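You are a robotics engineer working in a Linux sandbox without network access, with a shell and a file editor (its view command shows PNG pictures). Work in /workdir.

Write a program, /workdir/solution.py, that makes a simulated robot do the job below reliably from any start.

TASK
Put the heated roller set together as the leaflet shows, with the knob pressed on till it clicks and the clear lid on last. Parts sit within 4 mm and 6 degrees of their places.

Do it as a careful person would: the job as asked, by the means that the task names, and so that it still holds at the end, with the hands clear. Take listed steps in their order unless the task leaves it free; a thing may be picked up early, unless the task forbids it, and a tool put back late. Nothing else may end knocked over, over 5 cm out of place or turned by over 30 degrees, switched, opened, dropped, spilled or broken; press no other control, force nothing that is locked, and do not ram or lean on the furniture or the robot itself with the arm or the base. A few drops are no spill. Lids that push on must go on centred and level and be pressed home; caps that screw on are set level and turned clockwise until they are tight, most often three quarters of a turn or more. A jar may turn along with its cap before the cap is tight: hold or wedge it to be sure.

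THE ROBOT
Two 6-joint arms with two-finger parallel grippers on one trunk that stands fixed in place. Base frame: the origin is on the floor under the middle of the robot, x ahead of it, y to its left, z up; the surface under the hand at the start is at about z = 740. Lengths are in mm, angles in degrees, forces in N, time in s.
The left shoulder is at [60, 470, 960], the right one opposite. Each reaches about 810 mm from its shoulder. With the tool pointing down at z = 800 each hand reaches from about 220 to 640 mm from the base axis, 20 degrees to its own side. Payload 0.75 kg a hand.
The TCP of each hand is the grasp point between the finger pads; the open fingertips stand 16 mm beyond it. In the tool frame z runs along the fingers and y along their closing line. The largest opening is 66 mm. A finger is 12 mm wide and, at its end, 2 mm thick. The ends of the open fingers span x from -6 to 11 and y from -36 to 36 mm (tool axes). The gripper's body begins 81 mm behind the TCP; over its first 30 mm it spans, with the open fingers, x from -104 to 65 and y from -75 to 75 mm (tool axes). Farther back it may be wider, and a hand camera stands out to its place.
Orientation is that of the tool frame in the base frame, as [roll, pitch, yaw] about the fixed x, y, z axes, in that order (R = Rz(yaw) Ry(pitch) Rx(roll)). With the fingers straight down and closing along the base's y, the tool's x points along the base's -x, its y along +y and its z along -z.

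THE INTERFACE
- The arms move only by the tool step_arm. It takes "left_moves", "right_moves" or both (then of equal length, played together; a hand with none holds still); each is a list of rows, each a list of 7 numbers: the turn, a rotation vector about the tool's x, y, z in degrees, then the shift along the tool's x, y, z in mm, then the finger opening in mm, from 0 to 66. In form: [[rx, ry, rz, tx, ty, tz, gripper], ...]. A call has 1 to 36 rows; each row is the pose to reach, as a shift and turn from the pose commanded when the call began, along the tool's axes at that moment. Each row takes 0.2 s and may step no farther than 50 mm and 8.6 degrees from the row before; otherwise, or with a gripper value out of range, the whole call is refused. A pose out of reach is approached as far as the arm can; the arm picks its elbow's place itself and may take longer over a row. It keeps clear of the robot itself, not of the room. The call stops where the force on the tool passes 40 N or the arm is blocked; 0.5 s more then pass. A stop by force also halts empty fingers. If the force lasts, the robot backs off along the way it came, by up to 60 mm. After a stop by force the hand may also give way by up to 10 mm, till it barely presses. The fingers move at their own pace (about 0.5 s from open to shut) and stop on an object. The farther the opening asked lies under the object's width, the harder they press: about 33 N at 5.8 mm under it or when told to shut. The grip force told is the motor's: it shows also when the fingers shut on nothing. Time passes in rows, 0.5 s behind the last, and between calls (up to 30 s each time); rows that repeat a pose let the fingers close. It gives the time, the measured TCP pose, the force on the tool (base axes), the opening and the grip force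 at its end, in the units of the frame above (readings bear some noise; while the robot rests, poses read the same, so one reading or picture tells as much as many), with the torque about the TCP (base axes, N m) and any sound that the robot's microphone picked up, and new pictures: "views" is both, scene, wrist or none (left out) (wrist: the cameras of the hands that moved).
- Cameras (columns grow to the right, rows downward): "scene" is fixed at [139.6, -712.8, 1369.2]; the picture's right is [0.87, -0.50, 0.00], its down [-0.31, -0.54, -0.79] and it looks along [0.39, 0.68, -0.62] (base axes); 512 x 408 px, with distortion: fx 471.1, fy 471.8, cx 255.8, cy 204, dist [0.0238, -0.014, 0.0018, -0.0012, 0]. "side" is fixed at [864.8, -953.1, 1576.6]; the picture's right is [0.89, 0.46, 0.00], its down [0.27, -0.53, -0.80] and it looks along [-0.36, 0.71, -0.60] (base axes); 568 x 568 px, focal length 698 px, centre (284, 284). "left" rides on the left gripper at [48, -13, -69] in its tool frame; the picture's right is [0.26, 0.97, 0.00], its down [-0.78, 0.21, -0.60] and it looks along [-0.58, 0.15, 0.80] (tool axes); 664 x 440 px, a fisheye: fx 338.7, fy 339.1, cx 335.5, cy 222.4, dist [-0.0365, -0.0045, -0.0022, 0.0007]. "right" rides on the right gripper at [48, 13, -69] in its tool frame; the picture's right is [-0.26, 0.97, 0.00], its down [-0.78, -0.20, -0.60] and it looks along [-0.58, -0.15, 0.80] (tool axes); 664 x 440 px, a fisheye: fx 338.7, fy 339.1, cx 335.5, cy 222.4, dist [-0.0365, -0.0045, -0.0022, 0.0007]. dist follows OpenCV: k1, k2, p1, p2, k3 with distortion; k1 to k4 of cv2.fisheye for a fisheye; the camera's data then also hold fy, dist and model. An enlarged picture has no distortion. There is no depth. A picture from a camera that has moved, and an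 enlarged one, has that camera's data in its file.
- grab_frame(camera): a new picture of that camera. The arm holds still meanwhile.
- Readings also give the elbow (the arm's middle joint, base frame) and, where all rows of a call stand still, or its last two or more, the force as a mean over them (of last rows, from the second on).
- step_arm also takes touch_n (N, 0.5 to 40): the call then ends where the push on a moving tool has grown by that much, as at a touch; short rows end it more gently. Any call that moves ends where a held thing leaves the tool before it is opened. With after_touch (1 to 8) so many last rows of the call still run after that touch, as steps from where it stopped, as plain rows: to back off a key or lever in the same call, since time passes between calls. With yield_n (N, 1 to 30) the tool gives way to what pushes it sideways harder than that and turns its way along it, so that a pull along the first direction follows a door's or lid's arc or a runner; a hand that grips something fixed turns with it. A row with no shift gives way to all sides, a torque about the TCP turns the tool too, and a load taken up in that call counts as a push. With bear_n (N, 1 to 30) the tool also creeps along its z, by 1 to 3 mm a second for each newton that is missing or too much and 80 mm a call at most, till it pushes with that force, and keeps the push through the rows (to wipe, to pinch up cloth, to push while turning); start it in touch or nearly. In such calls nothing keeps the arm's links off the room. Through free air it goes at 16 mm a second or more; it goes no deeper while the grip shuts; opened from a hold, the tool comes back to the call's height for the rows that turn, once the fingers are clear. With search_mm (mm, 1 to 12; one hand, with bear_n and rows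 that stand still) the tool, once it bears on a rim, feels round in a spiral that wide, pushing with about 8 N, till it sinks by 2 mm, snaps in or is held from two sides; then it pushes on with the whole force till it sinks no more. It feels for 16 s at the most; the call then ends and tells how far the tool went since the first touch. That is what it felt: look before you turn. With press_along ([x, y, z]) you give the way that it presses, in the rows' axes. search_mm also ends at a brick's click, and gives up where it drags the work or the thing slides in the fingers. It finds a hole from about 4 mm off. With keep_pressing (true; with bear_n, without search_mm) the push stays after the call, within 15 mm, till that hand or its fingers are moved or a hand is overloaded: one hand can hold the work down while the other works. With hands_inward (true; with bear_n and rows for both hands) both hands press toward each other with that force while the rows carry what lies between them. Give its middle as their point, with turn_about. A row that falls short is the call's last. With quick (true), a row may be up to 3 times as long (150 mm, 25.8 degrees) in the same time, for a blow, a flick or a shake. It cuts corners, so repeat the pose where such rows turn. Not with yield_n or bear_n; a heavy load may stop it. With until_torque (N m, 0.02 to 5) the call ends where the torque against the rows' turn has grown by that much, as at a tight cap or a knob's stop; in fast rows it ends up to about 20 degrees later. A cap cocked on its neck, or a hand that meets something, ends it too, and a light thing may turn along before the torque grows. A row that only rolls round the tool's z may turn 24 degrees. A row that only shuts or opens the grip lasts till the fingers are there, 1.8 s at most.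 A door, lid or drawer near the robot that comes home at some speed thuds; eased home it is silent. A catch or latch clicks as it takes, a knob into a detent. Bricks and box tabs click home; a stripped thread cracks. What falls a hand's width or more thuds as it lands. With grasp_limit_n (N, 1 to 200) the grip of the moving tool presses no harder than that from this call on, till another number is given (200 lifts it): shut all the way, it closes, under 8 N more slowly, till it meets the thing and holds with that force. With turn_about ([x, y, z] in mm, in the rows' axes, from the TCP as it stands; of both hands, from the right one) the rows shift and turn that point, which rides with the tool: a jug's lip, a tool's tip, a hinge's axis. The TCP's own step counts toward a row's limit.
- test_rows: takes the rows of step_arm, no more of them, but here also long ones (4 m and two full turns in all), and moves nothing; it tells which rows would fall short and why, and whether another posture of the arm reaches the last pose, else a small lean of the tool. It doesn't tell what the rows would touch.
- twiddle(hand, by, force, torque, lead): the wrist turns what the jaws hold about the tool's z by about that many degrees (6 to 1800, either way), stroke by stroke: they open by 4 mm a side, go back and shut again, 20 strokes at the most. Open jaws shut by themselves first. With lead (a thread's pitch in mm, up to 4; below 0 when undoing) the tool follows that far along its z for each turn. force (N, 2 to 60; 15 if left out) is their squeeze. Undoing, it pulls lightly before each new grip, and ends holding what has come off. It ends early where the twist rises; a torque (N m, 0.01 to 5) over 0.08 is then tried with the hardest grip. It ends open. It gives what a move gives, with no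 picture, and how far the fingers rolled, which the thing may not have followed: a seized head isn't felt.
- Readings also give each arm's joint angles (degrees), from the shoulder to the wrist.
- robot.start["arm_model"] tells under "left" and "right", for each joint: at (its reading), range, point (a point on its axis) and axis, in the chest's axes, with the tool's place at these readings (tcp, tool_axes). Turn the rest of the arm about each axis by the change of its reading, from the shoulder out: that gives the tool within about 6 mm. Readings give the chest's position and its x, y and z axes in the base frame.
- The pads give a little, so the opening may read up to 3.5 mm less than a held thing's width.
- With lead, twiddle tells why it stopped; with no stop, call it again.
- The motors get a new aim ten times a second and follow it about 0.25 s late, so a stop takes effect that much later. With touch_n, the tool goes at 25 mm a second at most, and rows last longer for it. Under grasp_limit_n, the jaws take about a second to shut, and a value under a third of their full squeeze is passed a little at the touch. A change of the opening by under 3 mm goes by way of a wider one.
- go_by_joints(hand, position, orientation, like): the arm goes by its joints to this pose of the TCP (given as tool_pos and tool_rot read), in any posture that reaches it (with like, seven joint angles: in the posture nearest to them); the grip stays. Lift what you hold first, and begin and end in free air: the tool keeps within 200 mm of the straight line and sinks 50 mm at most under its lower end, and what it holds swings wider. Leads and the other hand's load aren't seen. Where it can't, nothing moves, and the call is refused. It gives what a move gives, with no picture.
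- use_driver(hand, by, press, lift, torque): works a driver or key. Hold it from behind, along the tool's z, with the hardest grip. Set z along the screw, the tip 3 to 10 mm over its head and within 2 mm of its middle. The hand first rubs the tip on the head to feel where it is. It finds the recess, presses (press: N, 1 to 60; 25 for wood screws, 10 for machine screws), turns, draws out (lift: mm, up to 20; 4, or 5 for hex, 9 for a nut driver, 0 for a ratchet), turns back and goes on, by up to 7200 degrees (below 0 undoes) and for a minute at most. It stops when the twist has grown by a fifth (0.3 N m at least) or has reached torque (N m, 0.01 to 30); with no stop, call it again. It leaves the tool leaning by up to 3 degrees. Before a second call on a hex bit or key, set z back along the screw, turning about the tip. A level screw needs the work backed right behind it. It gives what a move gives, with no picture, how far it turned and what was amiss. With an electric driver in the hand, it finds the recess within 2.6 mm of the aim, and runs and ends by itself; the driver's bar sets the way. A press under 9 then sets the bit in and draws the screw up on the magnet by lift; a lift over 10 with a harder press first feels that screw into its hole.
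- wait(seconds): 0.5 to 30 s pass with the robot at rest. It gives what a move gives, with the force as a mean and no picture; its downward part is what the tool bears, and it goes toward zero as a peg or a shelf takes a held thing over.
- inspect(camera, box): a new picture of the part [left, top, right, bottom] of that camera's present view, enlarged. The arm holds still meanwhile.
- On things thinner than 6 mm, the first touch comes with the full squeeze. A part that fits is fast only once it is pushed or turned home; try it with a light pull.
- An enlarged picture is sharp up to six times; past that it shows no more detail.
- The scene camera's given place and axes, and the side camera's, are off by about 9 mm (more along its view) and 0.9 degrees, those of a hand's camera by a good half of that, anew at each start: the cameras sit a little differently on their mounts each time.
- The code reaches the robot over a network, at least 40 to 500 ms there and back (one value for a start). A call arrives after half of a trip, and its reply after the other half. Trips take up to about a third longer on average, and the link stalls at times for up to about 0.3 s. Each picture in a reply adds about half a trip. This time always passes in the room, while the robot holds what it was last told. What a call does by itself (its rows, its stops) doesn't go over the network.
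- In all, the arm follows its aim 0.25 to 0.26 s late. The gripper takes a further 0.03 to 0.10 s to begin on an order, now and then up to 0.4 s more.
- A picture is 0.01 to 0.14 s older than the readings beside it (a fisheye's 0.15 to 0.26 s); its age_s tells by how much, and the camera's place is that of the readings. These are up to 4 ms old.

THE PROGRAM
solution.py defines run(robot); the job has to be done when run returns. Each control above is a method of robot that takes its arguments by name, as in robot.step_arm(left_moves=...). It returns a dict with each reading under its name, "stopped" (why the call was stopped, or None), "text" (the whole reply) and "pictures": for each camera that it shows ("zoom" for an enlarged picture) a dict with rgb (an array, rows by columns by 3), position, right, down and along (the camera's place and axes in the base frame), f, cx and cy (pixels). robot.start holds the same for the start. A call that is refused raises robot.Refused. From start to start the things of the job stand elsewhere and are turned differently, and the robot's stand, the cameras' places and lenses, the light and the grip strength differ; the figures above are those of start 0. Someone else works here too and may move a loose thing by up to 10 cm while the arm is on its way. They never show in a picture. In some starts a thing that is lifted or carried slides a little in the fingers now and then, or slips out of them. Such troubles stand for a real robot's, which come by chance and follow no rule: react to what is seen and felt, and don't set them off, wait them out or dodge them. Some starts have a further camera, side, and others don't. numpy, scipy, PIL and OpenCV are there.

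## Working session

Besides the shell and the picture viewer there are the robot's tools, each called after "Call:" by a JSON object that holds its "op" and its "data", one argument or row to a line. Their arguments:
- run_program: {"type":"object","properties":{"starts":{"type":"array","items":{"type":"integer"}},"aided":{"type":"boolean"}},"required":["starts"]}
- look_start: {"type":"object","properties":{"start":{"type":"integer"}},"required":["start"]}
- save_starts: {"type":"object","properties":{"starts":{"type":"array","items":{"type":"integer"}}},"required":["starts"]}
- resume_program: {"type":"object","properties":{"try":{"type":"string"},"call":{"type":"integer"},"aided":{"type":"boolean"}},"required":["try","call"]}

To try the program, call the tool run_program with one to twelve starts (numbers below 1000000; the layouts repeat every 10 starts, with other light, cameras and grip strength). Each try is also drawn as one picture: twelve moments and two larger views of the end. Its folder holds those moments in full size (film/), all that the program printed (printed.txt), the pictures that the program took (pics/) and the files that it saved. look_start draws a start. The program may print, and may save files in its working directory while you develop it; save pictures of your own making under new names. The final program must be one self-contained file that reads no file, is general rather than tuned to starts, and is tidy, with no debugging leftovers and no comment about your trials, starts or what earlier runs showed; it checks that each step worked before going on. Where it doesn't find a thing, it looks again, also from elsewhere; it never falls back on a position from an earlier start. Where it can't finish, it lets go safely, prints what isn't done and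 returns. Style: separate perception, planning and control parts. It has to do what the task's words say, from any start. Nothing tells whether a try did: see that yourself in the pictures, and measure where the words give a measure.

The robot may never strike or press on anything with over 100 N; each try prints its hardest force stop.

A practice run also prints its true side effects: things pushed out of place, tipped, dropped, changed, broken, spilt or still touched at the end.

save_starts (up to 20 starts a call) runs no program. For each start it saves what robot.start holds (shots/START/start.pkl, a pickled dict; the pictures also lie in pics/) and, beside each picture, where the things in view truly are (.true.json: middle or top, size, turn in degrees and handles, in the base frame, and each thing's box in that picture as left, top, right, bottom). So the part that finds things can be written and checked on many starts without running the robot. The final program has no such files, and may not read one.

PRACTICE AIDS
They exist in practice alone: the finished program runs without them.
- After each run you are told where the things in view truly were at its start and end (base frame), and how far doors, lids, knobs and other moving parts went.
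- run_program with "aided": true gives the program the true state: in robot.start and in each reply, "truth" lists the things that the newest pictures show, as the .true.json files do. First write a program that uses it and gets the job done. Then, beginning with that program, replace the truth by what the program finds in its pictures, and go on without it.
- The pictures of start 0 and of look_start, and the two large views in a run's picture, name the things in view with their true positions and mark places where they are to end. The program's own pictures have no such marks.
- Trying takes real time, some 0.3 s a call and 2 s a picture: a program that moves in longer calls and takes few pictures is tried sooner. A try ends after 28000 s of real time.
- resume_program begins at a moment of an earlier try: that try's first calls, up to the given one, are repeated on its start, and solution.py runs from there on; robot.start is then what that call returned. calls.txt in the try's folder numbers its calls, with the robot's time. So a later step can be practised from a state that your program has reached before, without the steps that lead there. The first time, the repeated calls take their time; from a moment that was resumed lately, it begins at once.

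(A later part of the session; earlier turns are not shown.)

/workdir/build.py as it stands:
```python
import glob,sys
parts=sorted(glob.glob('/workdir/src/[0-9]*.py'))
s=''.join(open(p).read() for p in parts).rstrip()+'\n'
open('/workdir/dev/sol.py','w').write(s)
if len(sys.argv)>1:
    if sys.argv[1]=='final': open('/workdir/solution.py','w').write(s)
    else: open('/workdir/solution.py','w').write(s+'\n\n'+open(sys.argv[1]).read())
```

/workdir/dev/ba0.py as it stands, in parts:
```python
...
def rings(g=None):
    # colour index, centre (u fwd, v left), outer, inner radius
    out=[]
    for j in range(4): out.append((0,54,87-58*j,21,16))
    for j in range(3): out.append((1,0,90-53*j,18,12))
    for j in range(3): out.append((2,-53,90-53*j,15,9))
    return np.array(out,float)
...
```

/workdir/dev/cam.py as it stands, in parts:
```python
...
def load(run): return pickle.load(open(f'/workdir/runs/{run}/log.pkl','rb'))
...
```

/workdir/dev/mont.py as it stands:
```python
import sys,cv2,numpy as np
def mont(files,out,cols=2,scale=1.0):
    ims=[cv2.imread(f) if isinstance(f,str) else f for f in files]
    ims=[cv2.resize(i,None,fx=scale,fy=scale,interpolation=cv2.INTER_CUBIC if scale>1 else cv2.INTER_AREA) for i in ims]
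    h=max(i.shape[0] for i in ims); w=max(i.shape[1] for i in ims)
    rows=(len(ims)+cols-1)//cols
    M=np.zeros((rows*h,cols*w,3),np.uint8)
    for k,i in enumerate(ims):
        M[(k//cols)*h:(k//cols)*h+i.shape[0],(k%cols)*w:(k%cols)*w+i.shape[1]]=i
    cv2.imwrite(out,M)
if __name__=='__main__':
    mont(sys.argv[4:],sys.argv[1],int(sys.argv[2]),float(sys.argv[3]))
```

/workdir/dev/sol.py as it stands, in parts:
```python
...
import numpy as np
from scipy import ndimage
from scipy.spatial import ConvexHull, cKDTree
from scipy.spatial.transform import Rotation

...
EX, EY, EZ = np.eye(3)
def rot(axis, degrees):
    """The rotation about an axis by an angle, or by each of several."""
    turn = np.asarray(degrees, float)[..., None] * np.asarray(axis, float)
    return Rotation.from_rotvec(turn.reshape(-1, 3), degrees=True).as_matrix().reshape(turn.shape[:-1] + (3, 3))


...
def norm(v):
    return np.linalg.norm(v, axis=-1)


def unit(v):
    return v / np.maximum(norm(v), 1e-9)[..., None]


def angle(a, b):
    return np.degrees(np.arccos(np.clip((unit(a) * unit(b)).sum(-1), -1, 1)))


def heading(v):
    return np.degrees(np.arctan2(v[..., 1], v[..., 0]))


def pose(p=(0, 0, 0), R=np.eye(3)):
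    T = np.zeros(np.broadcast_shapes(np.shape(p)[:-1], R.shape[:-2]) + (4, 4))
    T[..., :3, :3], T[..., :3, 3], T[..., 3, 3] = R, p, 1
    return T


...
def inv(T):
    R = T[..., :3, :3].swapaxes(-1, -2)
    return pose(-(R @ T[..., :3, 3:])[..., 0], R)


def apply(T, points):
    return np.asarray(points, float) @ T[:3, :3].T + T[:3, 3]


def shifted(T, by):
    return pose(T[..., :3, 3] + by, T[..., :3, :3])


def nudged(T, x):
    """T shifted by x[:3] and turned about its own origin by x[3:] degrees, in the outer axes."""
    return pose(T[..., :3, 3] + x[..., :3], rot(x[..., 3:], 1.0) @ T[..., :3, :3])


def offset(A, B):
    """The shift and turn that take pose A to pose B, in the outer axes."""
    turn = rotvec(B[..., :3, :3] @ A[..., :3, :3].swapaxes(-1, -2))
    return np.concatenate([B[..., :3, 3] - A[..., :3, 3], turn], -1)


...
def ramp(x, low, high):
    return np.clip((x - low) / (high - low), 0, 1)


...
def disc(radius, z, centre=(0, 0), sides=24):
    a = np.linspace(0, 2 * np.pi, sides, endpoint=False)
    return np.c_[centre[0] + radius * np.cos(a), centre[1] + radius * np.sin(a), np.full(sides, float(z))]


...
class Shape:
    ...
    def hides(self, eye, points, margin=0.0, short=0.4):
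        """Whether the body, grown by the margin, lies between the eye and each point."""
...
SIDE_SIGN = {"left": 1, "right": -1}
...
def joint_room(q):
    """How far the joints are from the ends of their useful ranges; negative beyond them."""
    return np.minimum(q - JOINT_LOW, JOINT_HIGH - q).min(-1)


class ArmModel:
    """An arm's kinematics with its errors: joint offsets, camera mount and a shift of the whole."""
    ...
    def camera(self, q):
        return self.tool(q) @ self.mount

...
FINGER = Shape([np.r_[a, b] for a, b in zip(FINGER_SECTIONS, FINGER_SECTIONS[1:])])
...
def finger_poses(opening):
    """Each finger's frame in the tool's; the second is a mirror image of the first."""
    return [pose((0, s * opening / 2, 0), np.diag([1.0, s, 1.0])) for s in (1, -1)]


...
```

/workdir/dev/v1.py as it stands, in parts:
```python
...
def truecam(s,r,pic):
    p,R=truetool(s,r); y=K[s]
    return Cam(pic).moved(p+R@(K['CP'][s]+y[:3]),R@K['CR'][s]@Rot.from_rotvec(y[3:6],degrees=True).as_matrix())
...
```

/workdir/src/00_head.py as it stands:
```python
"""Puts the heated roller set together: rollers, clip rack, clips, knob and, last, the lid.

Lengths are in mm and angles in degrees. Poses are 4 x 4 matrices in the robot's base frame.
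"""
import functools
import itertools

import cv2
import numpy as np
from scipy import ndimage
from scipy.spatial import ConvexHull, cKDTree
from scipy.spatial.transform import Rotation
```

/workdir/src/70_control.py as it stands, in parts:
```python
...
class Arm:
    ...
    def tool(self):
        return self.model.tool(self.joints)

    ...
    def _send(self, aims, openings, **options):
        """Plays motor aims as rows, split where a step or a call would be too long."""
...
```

Call:
{"op": "run_program", "data": {
  "starts": [3]
}}

```text
start 3: the program ran to its end; ended at 212 s after 124 calls; force stops 0; side effects: none; picture: runs/011_start3/film.png
truly, at the start (base frame, mm): large hair roller middle [393.0, 101.0, 779.0], turned 172.0 degrees; large hair roller middle [533.0, -378.0, 758.0], turned -9.0 degrees; large hair roller middle [517.0, -262.0, 779.0], turned -57.0 degrees; large hair roller middle [316.0, -263.0, 771.0], turned 28.0 degrees; medium hair roller middle [613.0, -317.0, 779.0], turned 94.0 degrees; medium hair roller middle [322.0, 71.0, 771.0], turned 79.0 degrees; medium hair roller middle [418.0, -420.0, 771.0], turned 77.0 degrees; small hair roller middle [425.0, -264.0, 779.0], turned 26.0 degrees; small hair roller middle [386.0, -152.0, 779.0], turned 72.0 degrees; small hair roller middle [594.0, -227.0, 779.0], turned 74.0 degrees; clip rack middle [383.0, -17.0, 761.0], turned 0.0 degrees; claw clip middle [312.0, 425.0, 759.0], turned -149.0 degrees; claw clip middle [374.0, 422.0, 767.0], turned 81.0 degrees; claw clip middle [314.0, -92.0, 759.0], turned -146.0 degrees; claw clip middle [321.0, 123.0, 759.0], turned -100.0 degrees; clear heater lid middle [545.0, 338.0, 800.0], turned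 0.0 degrees
truly, at the end (base frame, mm): large hair roller middle [393.0, 101.0, 779.0], turned 172.0 degrees; large hair roller middle [533.0, -378.0, 758.0], turned -9.0 degrees; large hair roller middle [517.0, -262.0, 779.0], turned -57.0 degrees; large hair roller middle [316.0, -263.0, 771.0], turned 28.0 degrees; medium hair roller middle [613.0, -317.0, 779.0], turned 94.0 degrees; medium hair roller middle [322.0, 71.0, 771.0], turned 79.0 degrees; medium hair roller middle [418.0, -420.0, 771.0], turned 77.0 degrees; small hair roller middle [425.0, -264.0, 779.0], turned 26.0 degrees; small hair roller middle [386.0, -152.0, 779.0], turned 72.0 degrees; small hair roller middle [594.0, -227.0, 779.0], turned 74.0 degrees; clip rack middle [383.0, -17.0, 761.0], turned 0.0 degrees; claw clip middle [312.0, 425.0, 759.0], turned -149.0 degrees; claw clip middle [374.0, 422.0, 767.0], turned 81.0 degrees; claw clip middle [314.0, -92.0, 759.0], turned -146.0 degrees; claw clip middle [321.0, 123.0, 759.0], turned -100.0 degrees; clear heater lid middle [545.0, 338.0, 800.0], turned 0.0 degrees
31 [-1.7  0.6 -8.7] [-1.8  0.1 -8.4] 0.6 n 1 [ 0.2 -0.6  0.8] down [-1.5 -0.2 -3.4] [-1.2  0.4 -0.8] [0.6 0.4 4.7]
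70 [ 1.3 -1.2  0.4] [0.8 0.6 2.4] 0.5 n 1 [ 0.5 -0.1  1.3] down [-1.4  0.5 -0.4] [-1.2 -0.5 -1.4] [-1.2  0.1 -1.8]
30 [-1.4 -2.4 -1.1] [-1.4 -0.4 -1.2] 0.8 n 1 [-0.6 -0.5  0.5] down [-1.1  0.3 -5.4] [-1.6  1.2 -5.2] [-0.8  0.4  1.4]
95 [1.3 0.7 2.7] [ 1.6  0.5 -0.9] 0.1 n 1 [0.  0.1 0.9] down [-0.6 -1.  -0.9] [-0.5 -1.4 -0.6] [0.4 0.3 0.9]
30 [-1.2 -0.1 -0.6] [-0.8  0.5 -2.3] 0.5 0.5 n 2 [-0.4 -0.3  0.1] down [-2.5  2.5 -5.5] [-0.5  1.1 -1. ] [-0.5  1.6 -2.7]
55 [-0.9  0.6  0. ] [-0.3  0.2  1.3] n 0 [-0.3  0.2  1.3] down [-1.1  0.2 -2. ] [ 0.2 -0.3  0.2] [ 0.4 -0.3  0.8]
30 [ 0.9 -1.4  1.8] [ 0.   0.5 -0.1] n 0 [ 0.   0.5 -0.1] down [ 0.2  1.5 -4.8] [0.9 1.  0. ] [0.5 0.  3. ]
73 [ 0.  -1.3  1.2] [-0.1 -0.2  1.9] n 0 [-0.1 -0.2  1.9] down [-1.  -0.8 -0.7] [-1.6 -0.8 -1.4] [0.1 0.6 0.5]
31 [ 0.4 -0.3 -2. ] [-1.1  0.8 -3.4] 1.2 2.1 2.9 0.8 0.6 n 5 [-0.3  0.5  1.6] down [ 0.4  0.1 -0.8] [-0.1  0.2 -0.9] [-1.6  1.  -5.4]
85 [0.5 0.2 2.5] [1.  0.5 1.3] 0.9 0.8 n 2 [-0.6  0.5  0.9] down [ 0.3 -0.7 -0.3] [ 0.3 -0.1  1. ] [-0.5  0.   0.3]
31 [-0.9  0.2 -0.2] [ 0.2 -0.1 -3.9] 1.1 0.6 n 2 [ 0.5 -0.2 -1.4] down [-0.4  0.6 -2.2] [-0.9  0.8 -2.1] [0.7 0.7 0. ]
61 [-0.5 -2.5 -0.5] [-0.  -0.7  2.2] n 0 [-0.  -0.7  2.2] down [-0.2 -0.3  2.4] [-0.1 -0.5  1.8] [-1.   0.9  0.8]
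31 [0.  0.7 1.3] [ 0.2  0.1 -1.1] n 0 [ 0.2  0.1 -1.1] down [ 0.8  0.2 -2. ] [ 0.2  0.3 -0.8] [-0.1 -0.5  1.3]
70 [0.9 0.5 1.3] [-1.2  0.3 -0. ] 0.8 0.6 n 2 [ 0.3 -0.5  2.2] down [-0.1  0.6 -0.6] [-1.1 -0.  -0.7] [-0.5 -0.3 -0.1]
31 [-0.2 -1.6 -2. ] [ 0.2  0.3 -0.4] n 0 [ 0.2  0.3 -0.4] down [-0.7  1.   1.1] [0.8 0.9 0.2] [0.7 0.7 0.3]
45 [1.  0.2 1.1] [-1.1  0.1  0.9] 0.7 n 1 [ 0.6 -0.4  1.1] down [-0.2  0.7 -0.9] [-0.9  0.7 -1.4] [0.6 0.4 0.8]
[[ 0.03 -0.04  0.06 -0.03  0.23 -0.09]
 [-0.29 -0.58 -0.5  -0.13 -0.14 -0.28]
 [-0.   -1.36 -0.18 -0.48 -0.35 -0.  ]
 [-0.   -0.34  0.03  0.01  0.01  0.  ]]
```

```bash
cd /workdir; cat $(ls -d runs/* | tail -1)/printed.txt
```

```text
31 [-1.7  0.6 -8.7] [-1.8  0.1 -8.4] 0.6 n 1 [ 0.2 -0.6  0.8] down [-1.5 -0.2 -3.4] [-1.2  0.4 -0.8] [0.6 0.4 4.7]
70 [ 1.3 -1.2  0.4] [0.8 0.6 2.4] 0.5 n 1 [ 0.5 -0.1  1.3] down [-1.4  0.5 -0.4] [-1.2 -0.5 -1.4] [-1.2  0.1 -1.8]
30 [-1.4 -2.4 -1.1] [-1.4 -0.4 -1.2] 0.8 n 1 [-0.6 -0.5  0.5] down [-1.1  0.3 -5.4] [-1.6  1.2 -5.2] [-0.8  0.4  1.4]
95 [1.3 0.7 2.7] [ 1.6  0.5 -0.9] 0.1 n 1 [0.  0.1 0.9] down [-0.6 -1.  -0.9] [-0.5 -1.4 -0.6] [0.4 0.3 0.9]
30 [-1.2 -0.1 -0.6] [-0.8  0.5 -2.3] 0.5 0.5 n 2 [-0.4 -0.3  0.1] down [-2.5  2.5 -5.5] [-0.5  1.1 -1. ] [-0.5  1.6 -2.7]
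55 [-0.9  0.6  0. ] [-0.3  0.2  1.3] n 0 [-0.3  0.2  1.3] down [-1.1  0.2 -2. ] [ 0.2 -0.3  0.2] [ 0.4 -0.3  0.8]
30 [ 0.9 -1.4  1.8] [ 0.   0.5 -0.1] n 0 [ 0.   0.5 -0.1] down [ 0.2  1.5 -4.8] [0.9 1.  0. ] [0.5 0.  3. ]
73 [ 0.  -1.3  1.2] [-0.1 -0.2  1.9] n 0 [-0.1 -0.2  1.9] down [-1.  -0.8 -0.7] [-1.6 -0.8 -1.4] [0.1 0.6 0.5]
31 [ 0.4 -0.3 -2. ] [-1.1  0.8 -3.4] 1.2 2.1 2.9 0.8 0.6 n 5 [-0.3  0.5  1.6] down [ 0.4  0.1 -0.8] [-0.1  0.2 -0.9] [-1.6  1.  -5.4]
85 [0.5 0.2 2.5] [1.  0.5 1.3] 0.9 0.8 n 2 [-0.6  0.5  0.9] down [ 0.3 -0.7 -0.3] [ 0.3 -0.1  1. ] [-0.5  0.   0.3]
31 [-0.9  0.2 -0.2] [ 0.2 -0.1 -3.9] 1.1 0.6 n 2 [ 0.5 -0.2 -1.4] down [-0.4  0.6 -2.2] [-0.9  0.8 -2.1] [0.7 0.7 0. ]
61 [-0.5 -2.5 -0.5] [-0.  -0.7  2.2] n 0 [-0.  -0.7  2.2] down [-0.2 -0.3  2.4] [-0.1 -0.5  1.8] [-1.   0.9  0.8]
31 [0.  0.7 1.3] [ 0.2  0.1 -1.1] n 0 [ 0.2  0.1 -1.1] down [ 0.8  0.2 -2. ] [ 0.2  0.3 -0.8] [-0.1 -0.5  1.3]
70 [0.9 0.5 1.3] [-1.2  0.3 -0. ] 0.8 0.6 n 2 [ 0.3 -0.5  2.2] down [-0.1  0.6 -0.6] [-1.1 -0.  -0.7] [-0.5 -0.3 -0.1]
31 [-0.2 -1.6 -2. ] [ 0.2  0.3 -0.4] n 0 [ 0.2  0.3 -0.4] down [-0.7  1.   1.1] [0.8 0.9 0.2] [0.7 0.7 0.3]
45 [1.  0.2 1.1] [-1.1  0.1  0.9] 0.7 n 1 [ 0.6 -0.4  1.1] down [-0.2  0.7 -0.9] [-0.9  0.7 -1.4] [0.6 0.4 0.8]
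[[ 0.03 -0.04  0.06 -0.03  0.23 -0.09]
 [-0.29 -0.58 -0.5  -0.13 -0.14 -0.28]
 [-0.   -1.36 -0.18 -0.48 -0.35 -0.  ]
 [-0.   -0.34  0.03  0.01  0.01  0.  ]]
```

```bash
cd /workdir; cat > src/30_things.py <<'E'
# ======================================================================================
# What is known of the roller set
# ======================================================================================

# The heater's frame: origin on the deck, x away from the dial, y along the rows of posts.
MAT_LEVEL, TABLE_LEVEL, BODY_LEVEL = -45.0, -53.0, -8.0
POST_HEIGHT, RING_HALF_WIDTH = 50.0, 3.0
POSTS = {"large roller": [(53.0, 87.0 - 58 * k) for k in range(4)],
         "medium roller": [(0.0, 90.1 - 53 * k) for k in range(3)],
         "small roller": [(-50.0, 90.1 - 53 * k) for k in range(3)]}
ROLLER_RADIUS = {"large roller": 18.0, "medium roller": 15.0, "small roller": 12.0}
ROLLER_COLOUR = {"large roller": "purple", "medium roller": "teal", "small roller": "pink"}


class Rings:
    """The coloured rings printed round one row of posts."""

    def __init__(self, row):
        self.colour = ROLLER_COLOUR[row]
        spokes = disc(1, 0, sides=36)
        sides = [(centre, s) for centre in POSTS[row] for s in (1, -1)]
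        self.edge = np.concatenate([disc(ROLLER_RADIUS[row] + s * RING_HALF_WIDTH, 0, c, 36) for c, s in sides])
        self.outward = np.concatenate([s * spokes for _, s in sides])

    def edges_from(self, eye):
        along = np.cross(EZ, self.outward)
        out = unit(np.cross(along, eye - self.edge))
        out *= np.sign((out * self.outward).sum(1))[:, None]
        return self.edge, out


RINGS = [Rings(row) for row in POSTS]


E
cat > src/40_vision.py <<'E'
# ======================================================================================
# Perception: pictures, and fitting known shapes to them
# ======================================================================================

class Picture:
    """A hand camera's picture, placed in the base frame through its arm's model."""

    LENS_RADIUS = 325

    def __init__(self, data, model, joints, opening):
        self.rgb, self.model, self.joints, self.opening = np.asarray(data["rgb"]), model, joints, opening
        self.focal = np.array([data["f"], data.get("fy", data["f"])], float)
        self.centre = np.array([data["cx"], data["cy"]], float)
        self.fisheye = np.r_[1, data["dist"]] if data.get("model") == "fisheye" else None
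        self.place()

    def place(self):
        self.pose = self.model.camera(self.joints)
        self.eye, self.tool = self.pose[:3, 3], self.model.tool(self.joints)

    def project(self, points):
        local = (points - self.eye) @ self.pose[:3, :3]
        if self.fisheye is None:
            return local[..., :2] / np.maximum(local[..., 2:], 1e-3) * self.focal + self.centre
        across = np.maximum(np.hypot(local[..., 0], local[..., 1]), 1e-9)
        theta = np.arctan2(across, local[..., 2])
        bent = theta * np.polyval(self.fisheye[::-1], np.minimum(theta, 1.3) ** 2)
        return local[..., :2] * (bent / across)[..., None] * self.focal + self.centre

    def rays(self, pixels):
        u = (pixels - self.centre) / self.focal
        if self.fisheye is not None:
            theta = bent = np.maximum(norm(u), 1e-9)
            for _ in range(6):
                theta = bent / np.polyval(self.fisheye[::-1], theta ** 2)
            u = u * (np.tan(theta) / bent)[..., None]
        return unit(np.concatenate([u, np.ones_like(u[..., :1])], -1)) @ self.pose[:3, :3].T

    @functools.cached_property
    def clear(self):
        """1 where the picture shows the room, 0 where the fingers or the lens's rim are."""
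        rows, columns = self.rgb.shape[:2]
        pixels = np.stack(np.meshgrid(np.arange(1.5, columns, 4), np.arange(1.5, rows, 4)), -1)
        far = self.eye + 200 * self.rays(pixels.reshape(-1, 2))
        hidden = hidden_by_fingers(self.tool, self.opening, self.eye, far).reshape(pixels.shape[:2])
        if self.fisheye is not None:
            hidden |= norm(pixels - self.centre) > self.LENS_RADIUS
        return cv2.resize((~hidden).astype(np.float32), (columns, rows), interpolation=cv2.INTER_NEAREST)

    def sample(self, image, points):
        """The image's values where the points appear, and whether they do."""
        pixels = self.project(points).reshape(-1, 2)
        count, width = len(pixels), 1024
        grid = np.resize(np.clip(pixels, -9, 9999), (count // width + 1, width, 2)).astype(np.float32)
        values, seen = (cv2.remap(i, grid, None, cv2.INTER_LINEAR) for i in (image, self.clear))
        shape = points.shape[:-1]
        return (values.reshape((-1,) + image.shape[2:])[:count].reshape(shape + image.shape[2:]),
                seen.ravel()[:count].reshape(shape) > 0.99)

    @functools.lru_cache(maxsize=64)
    def tint(self, colour):
        """How strongly each pixel leans toward a colour, whatever its brightness."""
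        rgb = cv2.GaussianBlur(self.rgb.astype(np.float32), (0, 0), 0.6)
        return (rgb @ np.float32(TINTS[colour])) / (rgb.mean(-1) + 25)


TINTS = {"purple": (0.2, -1, 0.8), "teal": (-1, 0.8, 0.2), "pink": (1, -0.8, -0.2)}


def hidden_by_fingers(tool, opening, eye, points, margin=1.0):
    hidden = np.zeros(len(points), bool)
    for finger in finger_poses(opening):
        back = inv(tool @ finger)
        hidden |= FINGER.hides(apply(back, eye), apply(back, points), margin)
    return hidden


def find_edges(picture, model, T, reach):
    """Looks across each of the model's edges, up to the reach, for the edge in the picture.

    Gives the points, the directions looked along, how far along them the edges lie and how clear they are.
    """
    points, out = model.edges_from(apply(inv(T), picture.eye))
    points, out = apply(T, points), out @ T[:3, :3].T
    pixel = norm(T[:3, 3] - picture.eye) / picture.focal[0]
    step = max(pixel / 2, reach / 16)
    half = int(np.ceil(reach / step)) + 2
    shifts = step * np.arange(-half, half + 1)
    profile, seen = picture.sample(picture.tint(model.colour), points[:, None] + shifts[:, None] * out[:, None])
    drop = (profile[:, :-4] + profile[:, 1:-3] - profile[:, 3:-1] - profile[:, 4:]) / 2
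    best = np.clip(drop.argmax(1), 1, drop.shape[1] - 2)
    before, peak, after = (drop[np.arange(len(best)), best + k] for k in (-1, 0, 1))
    found = shifts[best + 2] + step * np.clip((before - after) / (2 * (before - 2 * peak + after) - 1e-9), -1, 1)
    strength = ramp(peak, 0.03, 0.12) * (peak >= np.maximum(before, after))
    keep = seen.all(1)
    return points[keep], out[keep], found[keep], strength[keep], pixel


def fit_pose(models, T, pictures, reaches, spread=(30, 30, 30, 30, 30, 30), prior=None):
    """Moves the pose until the models' edges lie on the pictures'; also gives the share that do.

    The spread, in the outer axes, is how far the pose may well lie from the prior.
    """
    prior = T if prior is None else prior
    stiffness = np.diag(1 / np.array(spread, float) ** 2) if np.ndim(spread) == 1 else np.linalg.inv(spread)
    share = 0.0
    for reach in reaches:
        found = [find_edges(picture, model, T, reach) for picture in pictures for model in models]
        points, out, miss, strength = (np.concatenate(column) for column in list(zip(*found))[:4])
        if len(points) < 10:
            return T, 0.0
        blur = np.concatenate([np.full(len(f[0]), max(0.6 * f[4], 0.2)) for f in found])
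        J = np.c_[out, np.radians(np.cross(points - T[:3, 3], out))]
        x, pull = np.zeros(6), offset(T, prior)
        for slack in (reach, reach / 2, reach / 4, reach / 6, reach / 6):
            weight = strength / (blur ** 2 + slack ** 2 + (miss - J @ x) ** 2 * 2) / 4
            x = np.linalg.solve((J.T * weight) @ J + stiffness, J.T @ (weight * miss) + stiffness @ pull)
        T, share = nudged(T, x), float(np.mean(strength * (np.abs(miss - J @ x) < 2.5 * blur)))
    return T, share


def level_grid(frame, xs, ys, z=0.0):
    """Points of a level grid in a frame; rows run along x."""
    X, Y = np.meshgrid(xs, ys, indexing="ij")
    return apply(frame, np.stack([X, Y, np.full_like(X, z)], -1))


def find_heater(picture, guess, shift, turn):
    """The heater's pose as this picture alone has it, from its rings; None if they aren't seen."""
    cell, half = 2.0, np.array([135.0, 135.0])
    xs, ys = (np.arange(-h - shift, h + shift, cell) for h in half)
    grid = level_grid(guess, xs, ys)
    views = [picture.sample(picture.tint(rings.colour), grid) for rings in RINGS]
    view = np.stack([np.clip(values, -0.1, 0.5) * seen for values, seen in views], -1).astype(np.float32)
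    plane = level_grid(np.eye(4), *(np.arange(-h, h, cell) for h in half))
    best = (-np.inf,)
    for yaw, scale in itertools.product(np.arange(-turn, turn + 1, 3), (0.91, 0.955, 1, 1.045, 1.09)):
        local, layers = plane @ rot(EZ, yaw) / scale, []
        for row, posts in POSTS.items():
            off = np.min([norm(local[..., :2] - post) for post in posts], 0) - ROLLER_RADIUS[row]
            ring, round_it = np.abs(off) < 3, (off > 4) & (off < 9)
            layers.append(ring / ring.sum() - round_it / round_it.sum())
        score = cv2.matchTemplate(view, np.stack(layers, -1).astype(np.float32), cv2.TM_CCORR)
        best = max(best, (score.max(), yaw, scale, np.unravel_index(score.argmax(), score.shape)))
    _, yaw, scale, at = best
    T = guess @ pose((*(np.array(at) * cell - shift), 0), rot(EZ, yaw))
    T = shifted(T, (T[:3, 3] - picture.eye) * (1 / scale - 1))
    T, share = fit_pose(RINGS, T, [picture], (4, 4, 3, 2, 1.5, 1.5))
    return T if share > 0.4 else None


def sighting_error(model, joints, heater, seen):
    """How far the heater, as the camera has seen it, lies from its pose; in units of the noise."""
    return offset(heater, model.camera(joints) @ seen) / np.array([0.4, 0.4, 0.4, 0.1, 0.1, 0.07])


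def calibrate(sightings, models, heater):
    """Fits the arms' errors and the heater's place to sightings (side, joints, heater in camera)."""
    def unpack(x):
        return pose(x[:3], rot(EZ, x[3])), dict(zip(models, x[4:].reshape(len(models), -1)))

    def residuals(x):
        T, errors = unpack(x)
        rows = [errors[side] / ArmModel.SPREAD for side in models] + [[(x[2] + TABLE_LEVEL - 740) / 3]]
        for side in models:
            mine = [s[1:] for s in sightings if s[0] == side]
            if mine:
                joints, seen = map(np.array, zip(*mine))
                rows.append(sighting_error(ArmModel(side, errors[side]), joints, T, seen).ravel())
        return np.concatenate(rows)

    start = np.concatenate([heater[:3, 3], [heading(heater[:3, 0])]] + [m.errors for m in models.values()])
    heater, errors = unpack(least_squares(residuals, start, loss="soft_l1", f_scale=2.0).x)
    for side, model in models.items():
        model.errors = errors[side]
    return heater


E
cat > src/60_planning.py <<'E'
# ======================================================================================
# Planning
# ======================================================================================

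def hand_turn(bearing, lean=0.0, roll=0.0):
    """The tool pointing down, leaning out toward a bearing, its camera on the near side but for the roll."""
    return rot(EZ, bearing) @ rot(EY, 180 - np.asarray(lean, float)) @ rot(EZ, roll)


LOOK_TURNS = np.array([hand_turn(bearing, lean, roll) for lean in (0, 12, 24, 36, 48)
                       for bearing in (range(0, 360, 30) if lean else [0]) for roll in range(0, 360, 30)])
LINE_OF_SIGHT = unit(np.array([0, -0.2, 1.0]))


def viewpoints(model, target, distances):
    """Joint angles at which the camera has the target in the clear part of its picture."""
    aim = np.array([apply(model.mount, d * LINE_OF_SIGHT) for d in distances])
    tools = pose(target - np.einsum("nij,dj->dni", LOOK_TURNS, aim), LOOK_TURNS).reshape(-1, 4, 4)
    q = model.joints(tools)
    return q[(joint_room(q) > 2) & (q[:, 2] > 28)]


def calibration_views(model, heater, count):
    """Views of the deck that together tell most about the arm's errors."""
    q = viewpoints(model, heater[:3, 3], (230, 280, 340))
    cameras, tools = model.camera(q), model.tool(q)
    q = q[(angle(cameras[:, :3, 3] - heater[:3, 3], EZ) < 48) & (tools[:, 2, 3] > heater[2, 3] + 125)
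          & (apply(inv(heater), tools[:, :3, 3])[:, 0] < 40) & (np.abs(tools[:, 1, 3]) < 400)]
    seen = inv(model.camera(q)) @ heater
    changed = [ArmModel(model.side, model.errors + 0.01 * e) for e in np.diag(ArmModel.SPREAD)]
    J = np.stack([sighting_error(m, q, heater, seen) / 0.01 for m in changed], -1)
    gains, known, chosen = J.swapaxes(1, 2) @ J, np.eye(len(changed)), []
    for _ in range(count):
        chosen.append(np.trace(np.linalg.inv(known + gains), axis1=1, axis2=2).argmin())
        known = known + gains[chosen[-1]]
    return sorted(q[chosen], key=lambda joints: abs(joints[5] + 170))


E
python3 - <<'E'
s=open('/workdir/src/00_head.py').read()
s=s.replace('from scipy import ndimage\n','from scipy import ndimage\nfrom scipy.optimize import least_squares\n')
open('/workdir/src/00_head.py','w').write(s)
s=open('/workdir/src/70_control.py').read()
s=s.rstrip()+'''

    def look(self):
        """A picture from the hand's camera, once the arm has come to rest."""
        self._send([self.aim], [self.opening], views="wrist")
        return Picture(self.reply["pictures"][self.side], self.model, self.joints, self.width)

    def zoom(self, point, radius):
        """An enlarged picture of what lies within the radius of a point."""
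        self._send([self.aim], [self.opening])
        frame = Picture(self.robot.start["pictures"][self.side], self.model, self.joints, self.width)
        size = np.array(frame.rgb.shape[1::-1])
        half = int(np.clip(radius * frame.focal[0] / norm(point - frame.eye), 40, size[1] / 2))
        corner = np.clip(frame.project(point) - half, 0, size - 2 * half).astype(int)
        reply = self.robot.inspect(camera=self.side, box=[int(v) for v in (*corner, *(corner + 2 * half))])
        return Picture(reply["pictures"]["zoom"], self.model, self.joints, self.width)


'''
open('/workdir/src/70_control.py','w').write(s)
E
cat > dev/t1.py <<'E'
from sol import *
import pickle,time
np.set_printoptions(suppress=True,precision=2,linewidth=200)
def startpic(k,s):
    r=pickle.load(open(f'../shots/{k}/start.pkl','rb')); return Picture(r['pictures'][s],ArmModel(s),np.delete(r[s+'_joint angles'],2),r[s+'_gripper_width'])
if __name__=='__main__':
    L=[e for e in pickle.load(open('../runs/004_start0/log.pkl','rb')) if e['side']!='x' and e['r'].get('pictures')]
    M={s:ArmModel(s) for s in SIDE_SIGN}; H=pose((560,60,793)); S=[]; t=time.time()
    for e in L[::3]:
        s=e['side']; p=Picture(e['r']['pictures'][s],M[s],np.delete(e['r'][s+'_joint angles'],2),e['r'][s+'_gripper_width'])
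        T=find_heater(p,H,50,6)
        if T is None: print('none'); continue
        print(s,offset(H,T),fit_pose(RINGS,T,[p],(1.5,))[1]); S.append((s,p.joints,inv(p.pose)@T)); H=calibrate(S,M,H)
    print(time.time()-t,H[:3,3],M['left'].errors,M['right'].errors)
    for s in M:
        V=calibration_views(M[s],H,7); print(np.c_[V,M[s].tool(np.array(V))[:,:3,3]])
    from mont import mont
    ims=[]
    for k,s in ((0,'left'),(5,'right')):
        p=startpic(k,s); ims.append((p.rgb[...,::-1]*p.clear[...,None]+(1-p.clear[...,None])*(p.rgb[...,::-1]*.6+[0,0,90])).astype(np.uint8))
    mont(ims,'m.png',2,1)
E
python3 build.py; cd dev; python3 t1.py
```

```text
left [ 9.52  1.28  7.03 -0.4  -2.07 -1.36] 0.7878697514533997
left [ 1.76 -1.64 -2.44 -0.16  0.23 -0.13] 0.7619025707244873
left [ 0.88  1.23  1.51 -0.5  -0.36 -0.07] 0.6393122673034668
left [ 0.86 -5.36  2.2   0.33  1.55  0.04] 0.7311381101608276
left [-1.57  0.6   1.07  0.14  0.52  0.05] 0.7584092020988464
left [-0.07 -0.04  0.25  0.3   0.18  0.03] 0.8059763312339783
left [-1.33 -0.24 -1.02 -0.17 -0.05 -0.18] 0.7881797552108765
left [-1.04  1.42  1.99 -0.15 -0.38 -0.02] 0.4307224452495575
right [ 17.99 -10.23   6.44   1.93  -1.04  -4.05] 0.42451298236846924
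none
right [-8.99  4.76 -5.81 -0.58  0.53  1.1 ] 0.5043274164199829
right [ 5.23  4.26  0.37  0.74 -1.26  0.17] 0.4291327893733978
right [-0.58  2.86  1.83 -0.47  0.6   0.14] 0.7226130366325378
right [-1.15 -2.62 -0.94 -0.03  0.29 -0.18] 0.5225925445556641
right [ 0.42  2.83  1.09  0.34  0.01 -0.1 ] 0.7337077260017395
right [ 0.39 -1.15 -1.21 -0.63 -0.12 -0.17] 0.6141133308410645
8.379794359207153 [560.65  65.24 789.26] [ 0.22 -0.12  0.11  0.11  1.54  1.6  -3.   -0.19  8.25 -0.24  0.2  -0.01  0.   -0.04 -0.1 ] [ 0.09  0.7  -0.57 -0.38  1.91 -2.69 -6.8  -2.01 -3.25 -1.   -0.46 -0.03 -0.    0.04  0.13]
[[  34.85    3.17  109.79  -11.45   17.98 -137.5   476.47  193.61 1005.57]
 [  27.73   38.73   62.08   14.42   57.82 -128.89  567.43  151.86  918.36]
 [  59.17   59.21   31.75  -48.12   87.38  -91.3   488.03   38.23  924.22]
 [  69.17   35.03   67.51  -47.29   86.93  -16.06  369.38   63.74  973.03]
 [  34.2     0.03  120.68   53.88   21.84   19.    395.8   162.13  973.09]
 [  19.97   35.24   78.97   53.97   57.92   22.13  524.52  150.6   914.26]
 [  62.38   49.95   29.02  -31.78   82.12  149.65  436.17  -29.08 1003.66]]
[[  31.32   44.24   40.     18.58   62.35 -149.23  590.4   -80.19  998.09]
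 [  48.03   49.2    44.96  -13.06   49.94 -124.09  540.3    10.94  923.57]
 [  45.89   16.2    98.42  -33.17   19.81  -74.82  478.2   -96.07  970.44]
 [  65.3    27.62   80.07  -50.86   58.13  -29.82  408.59  -33.23  970.44]
 [  31.71   34.66   77.85   53.92   49.85    5.55  484.19  -58.45  921.05]
 [  33.65   54.82   40.4    44.93   59.84   82.65  542.07    0.57  919.16]
 [  68.66   32.67   73.2   -43.51   40.22  156.43  371.06   73.24  961.41]]
```

View /workdir/dev/m.png

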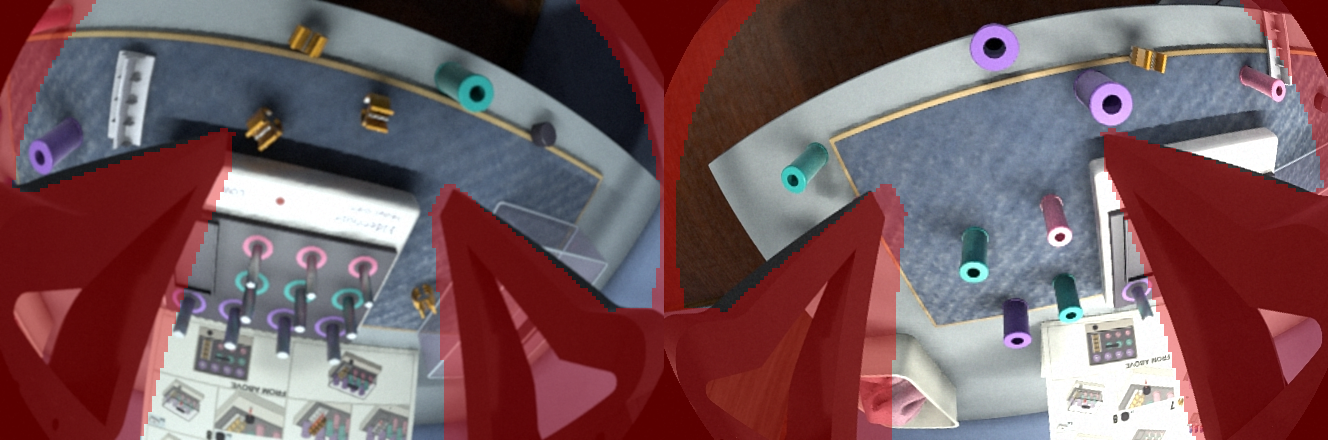

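```bash
cd /workdir/dev; cat > t2.py <<'E'
from t1 import *
from mont import mont
K=pickle.load(open('cal0.pkl','rb'))
L=[e for e in pickle.load(open('../runs/004_start0/log.pkl','rb')) if e['side']!='x' and e['r'].get('pictures')]
import v1
H=pose((561.5,67.4,793.6),rot(EZ,-.15)); ims=[]
for e in L[::6]:
    s=e['side']; p=Picture(e['r']['pictures'][s],ArmModel(s),np.delete(e['r'][s+'_joint angles'],2),e['r'][s+'_gripper_width'])
    c=v1.truecam(s,e['r'],e['r']['pictures'][s]); p.pose=pose(c.p,c.R); p.eye=c.p; p.tool=p.pose@inv(p.model.mount)
    T,sh=fit_pose(RINGS,H,[p],(2,1.5,1.5,1.5)); T2=find_heater(p,H,50,6)
    print(offset(H,T),sh,T2 is not None and offset(H,T2))
    im=cv2.resize(p.rgb[...,::-1].copy(),None,fx=3,fy=3,interpolation=cv2.INTER_CUBIC)
    for m in RINGS:
        P,o,f,w,_=find_edges(p,m,T,1.5)
        for a,b,k in zip(p.project(P),p.project(P+o*f[:,None]),w):
            if k>.2: cv2.circle(im,tuple(((b+.5)*3-.5).round().astype(int)),1,(0,255,255),-1)
    u=(p.project(H[:3,3])*3).astype(int); ims.append(cv2.getRectSubPix(im,(800,600),(float(u[0]),float(u[1]))))
mont(ims,'m.png',4,.6)
E
python3 t2.py
```

```text
[-0.38  0.14  0.49  0.24 -0.22  0.16] 0.7877463102340698 [-0.38  0.15  0.48  0.23 -0.25  0.14]
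[-0.18 -0.27  0.84 -0.28 -0.44 -0.03] 0.6339417099952698 [-0.17 -0.26  0.84 -0.28 -0.43 -0.01]
[-0.76  0.8   2.25 -0.03  0.39  0.15] 0.7545933723449707 [-0.74  0.79  2.15 -0.07  0.34  0.13]
[-0.59  0.23  0.46 -0.03 -0.1   0.07] 0.789572536945343 [-0.58  0.23  0.46 -0.03 -0.06  0.07]
[-0.59 -0.86  0.27 -0.62 -1.94 -0.92] 0.410879522562027 [-2.08 -2.2   3.16  0.27 -0.69 -0.37]
[-0.96 -0.79  0.9   0.31 -0.69  0.1 ] 0.49772578477859497 [-0.43 -0.51  0.51  0.33 -0.82  0.13]
[-0.32  0.25  0.35 -0.09 -0.37 -0.02] 0.6273251175880432 [-0.26  0.27  0.27 -0.09 -0.39 -0.03]
[-0.35  0.79  0.39  0.43 -1.09 -0.07] 0.7281278967857361 [-0.58  0.61  1.24  0.44 -0.33 -0.06]
```

```bash
cd /workdir/dev; cat > t2.py <<'E'
from t1 import *
from mont import mont
G=pickle.load(open('ba0.pkl','rb'))[0]; print(G[:,1:]*58/59.97)
L=[e for e in pickle.load(open('../runs/004_start0/log.pkl','rb')) if e['side']!='x' and e['r'].get('pictures')]
import v1
H=pose((561.5,67.4,793.6),rot(EZ,-.15)); ims=[]; A={}
for e in L[::3]:
    s=e['side']; p=Picture(e['r']['pictures'][s],ArmModel(s),np.delete(e['r'][s+'_joint angles'],2),e['r'][s+'_gripper_width'])
    c=v1.truecam(s,e['r'],e['r']['pictures'][s]); p.pose=pose(c.p,c.R); p.eye=c.p; p.tool=p.pose@inv(p.model.mount)
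    T=H;o_=[]
    im=cv2.resize(p.rgb[...,::-1].copy(),None,fx=3,fy=3,interpolation=cv2.INTER_CUBIC)
    for m,row in zip(RINGS,POSTS):
        P,o,f,w,px=find_edges(p,m,T,2)
        d=np.min([norm(apply(inv(H),P)[:,:2]-c) for c in POSTS[row]],0)>ROLLER_RADIUS[row]
        o_+=[np.median(f[(w>.5)&d]),np.median(f[(w>.5)&~d])]
        for a,b,k in zip(p.project(P),p.project(P+o*f[:,None]),w):
            if k>.2: cv2.circle(im,tuple(((b+.5)*3-.5).round().astype(int)),1,(0,255,255),-1)
    print(s,round(px,2),np.array(o_))
    u=(p.project(H[:3,3])*3).astype(int); ims.append(cv2.getRectSubPix(im,(900,700),(float(u[0]),float(u[1]))))
mont(ims[::4],'m.png',2,1)
E
python3 t2.py
```

```text
[[ 51.22  84.72  21.42  14.41]
 [ 51.21  28.07  21.42  14.33]
 [ 51.35 -28.48  21.41  14.39]
 [ 51.69 -85.15  21.34  14.45]
 [ -0.92  87.51  17.93  11.71]
 [ -0.89  35.83  17.96  11.55]
 [ -0.76 -15.75  17.96  11.57]
 [-49.91  87.31  15.19   8.11]
 [-49.83  35.76  15.17   8.07]
 [-49.73 -15.69  15.19   8.05]]
left 0.91 [ 0.49 -0.22  0.15 -0.21  0.63  0.63]
left 0.68 [ 0.09 -0.58 -0.39 -0.36 -0.03  0.02]
left 0.93 [1.2  0.57 0.41 0.07 0.23 0.31]
left 0.83 [0.59 0.03 0.38 0.07 0.67 0.89]
left 1.04 [ 0.68  0.14  0.28 -0.13  0.87  0.69]
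left 0.97 [ 0.43 -0.15  0.13 -0.14  0.65  0.82]
left 1.02 [ 0.65  0.    0.09 -0.33  0.62  0.41]
left 1.12 [1.37 1.16 0.76 0.83 0.92 1.13]
right 1.11 [1.03 0.9  0.96 1.11 1.26 1.09]
right 1.06 [1.05 0.61 0.98 0.69 1.22 1.22]
right 0.97 [1.22 0.78 0.73 0.53 0.8  0.82]
right 1.1 [1.09 0.97 0.9  0.94 1.15 1.4 ]
right 0.98 [ 0.78  0.41  0.17 -0.06  0.11  0.38]
right 1.02 [1.24 0.65 0.55 0.39 0.72 0.66]
right 1.02 [0.35 0.37 0.18 0.29 0.42 1.14]
right 0.81 [ 1.11  0.36  0.56 -0.27  0.32  0.13]
```

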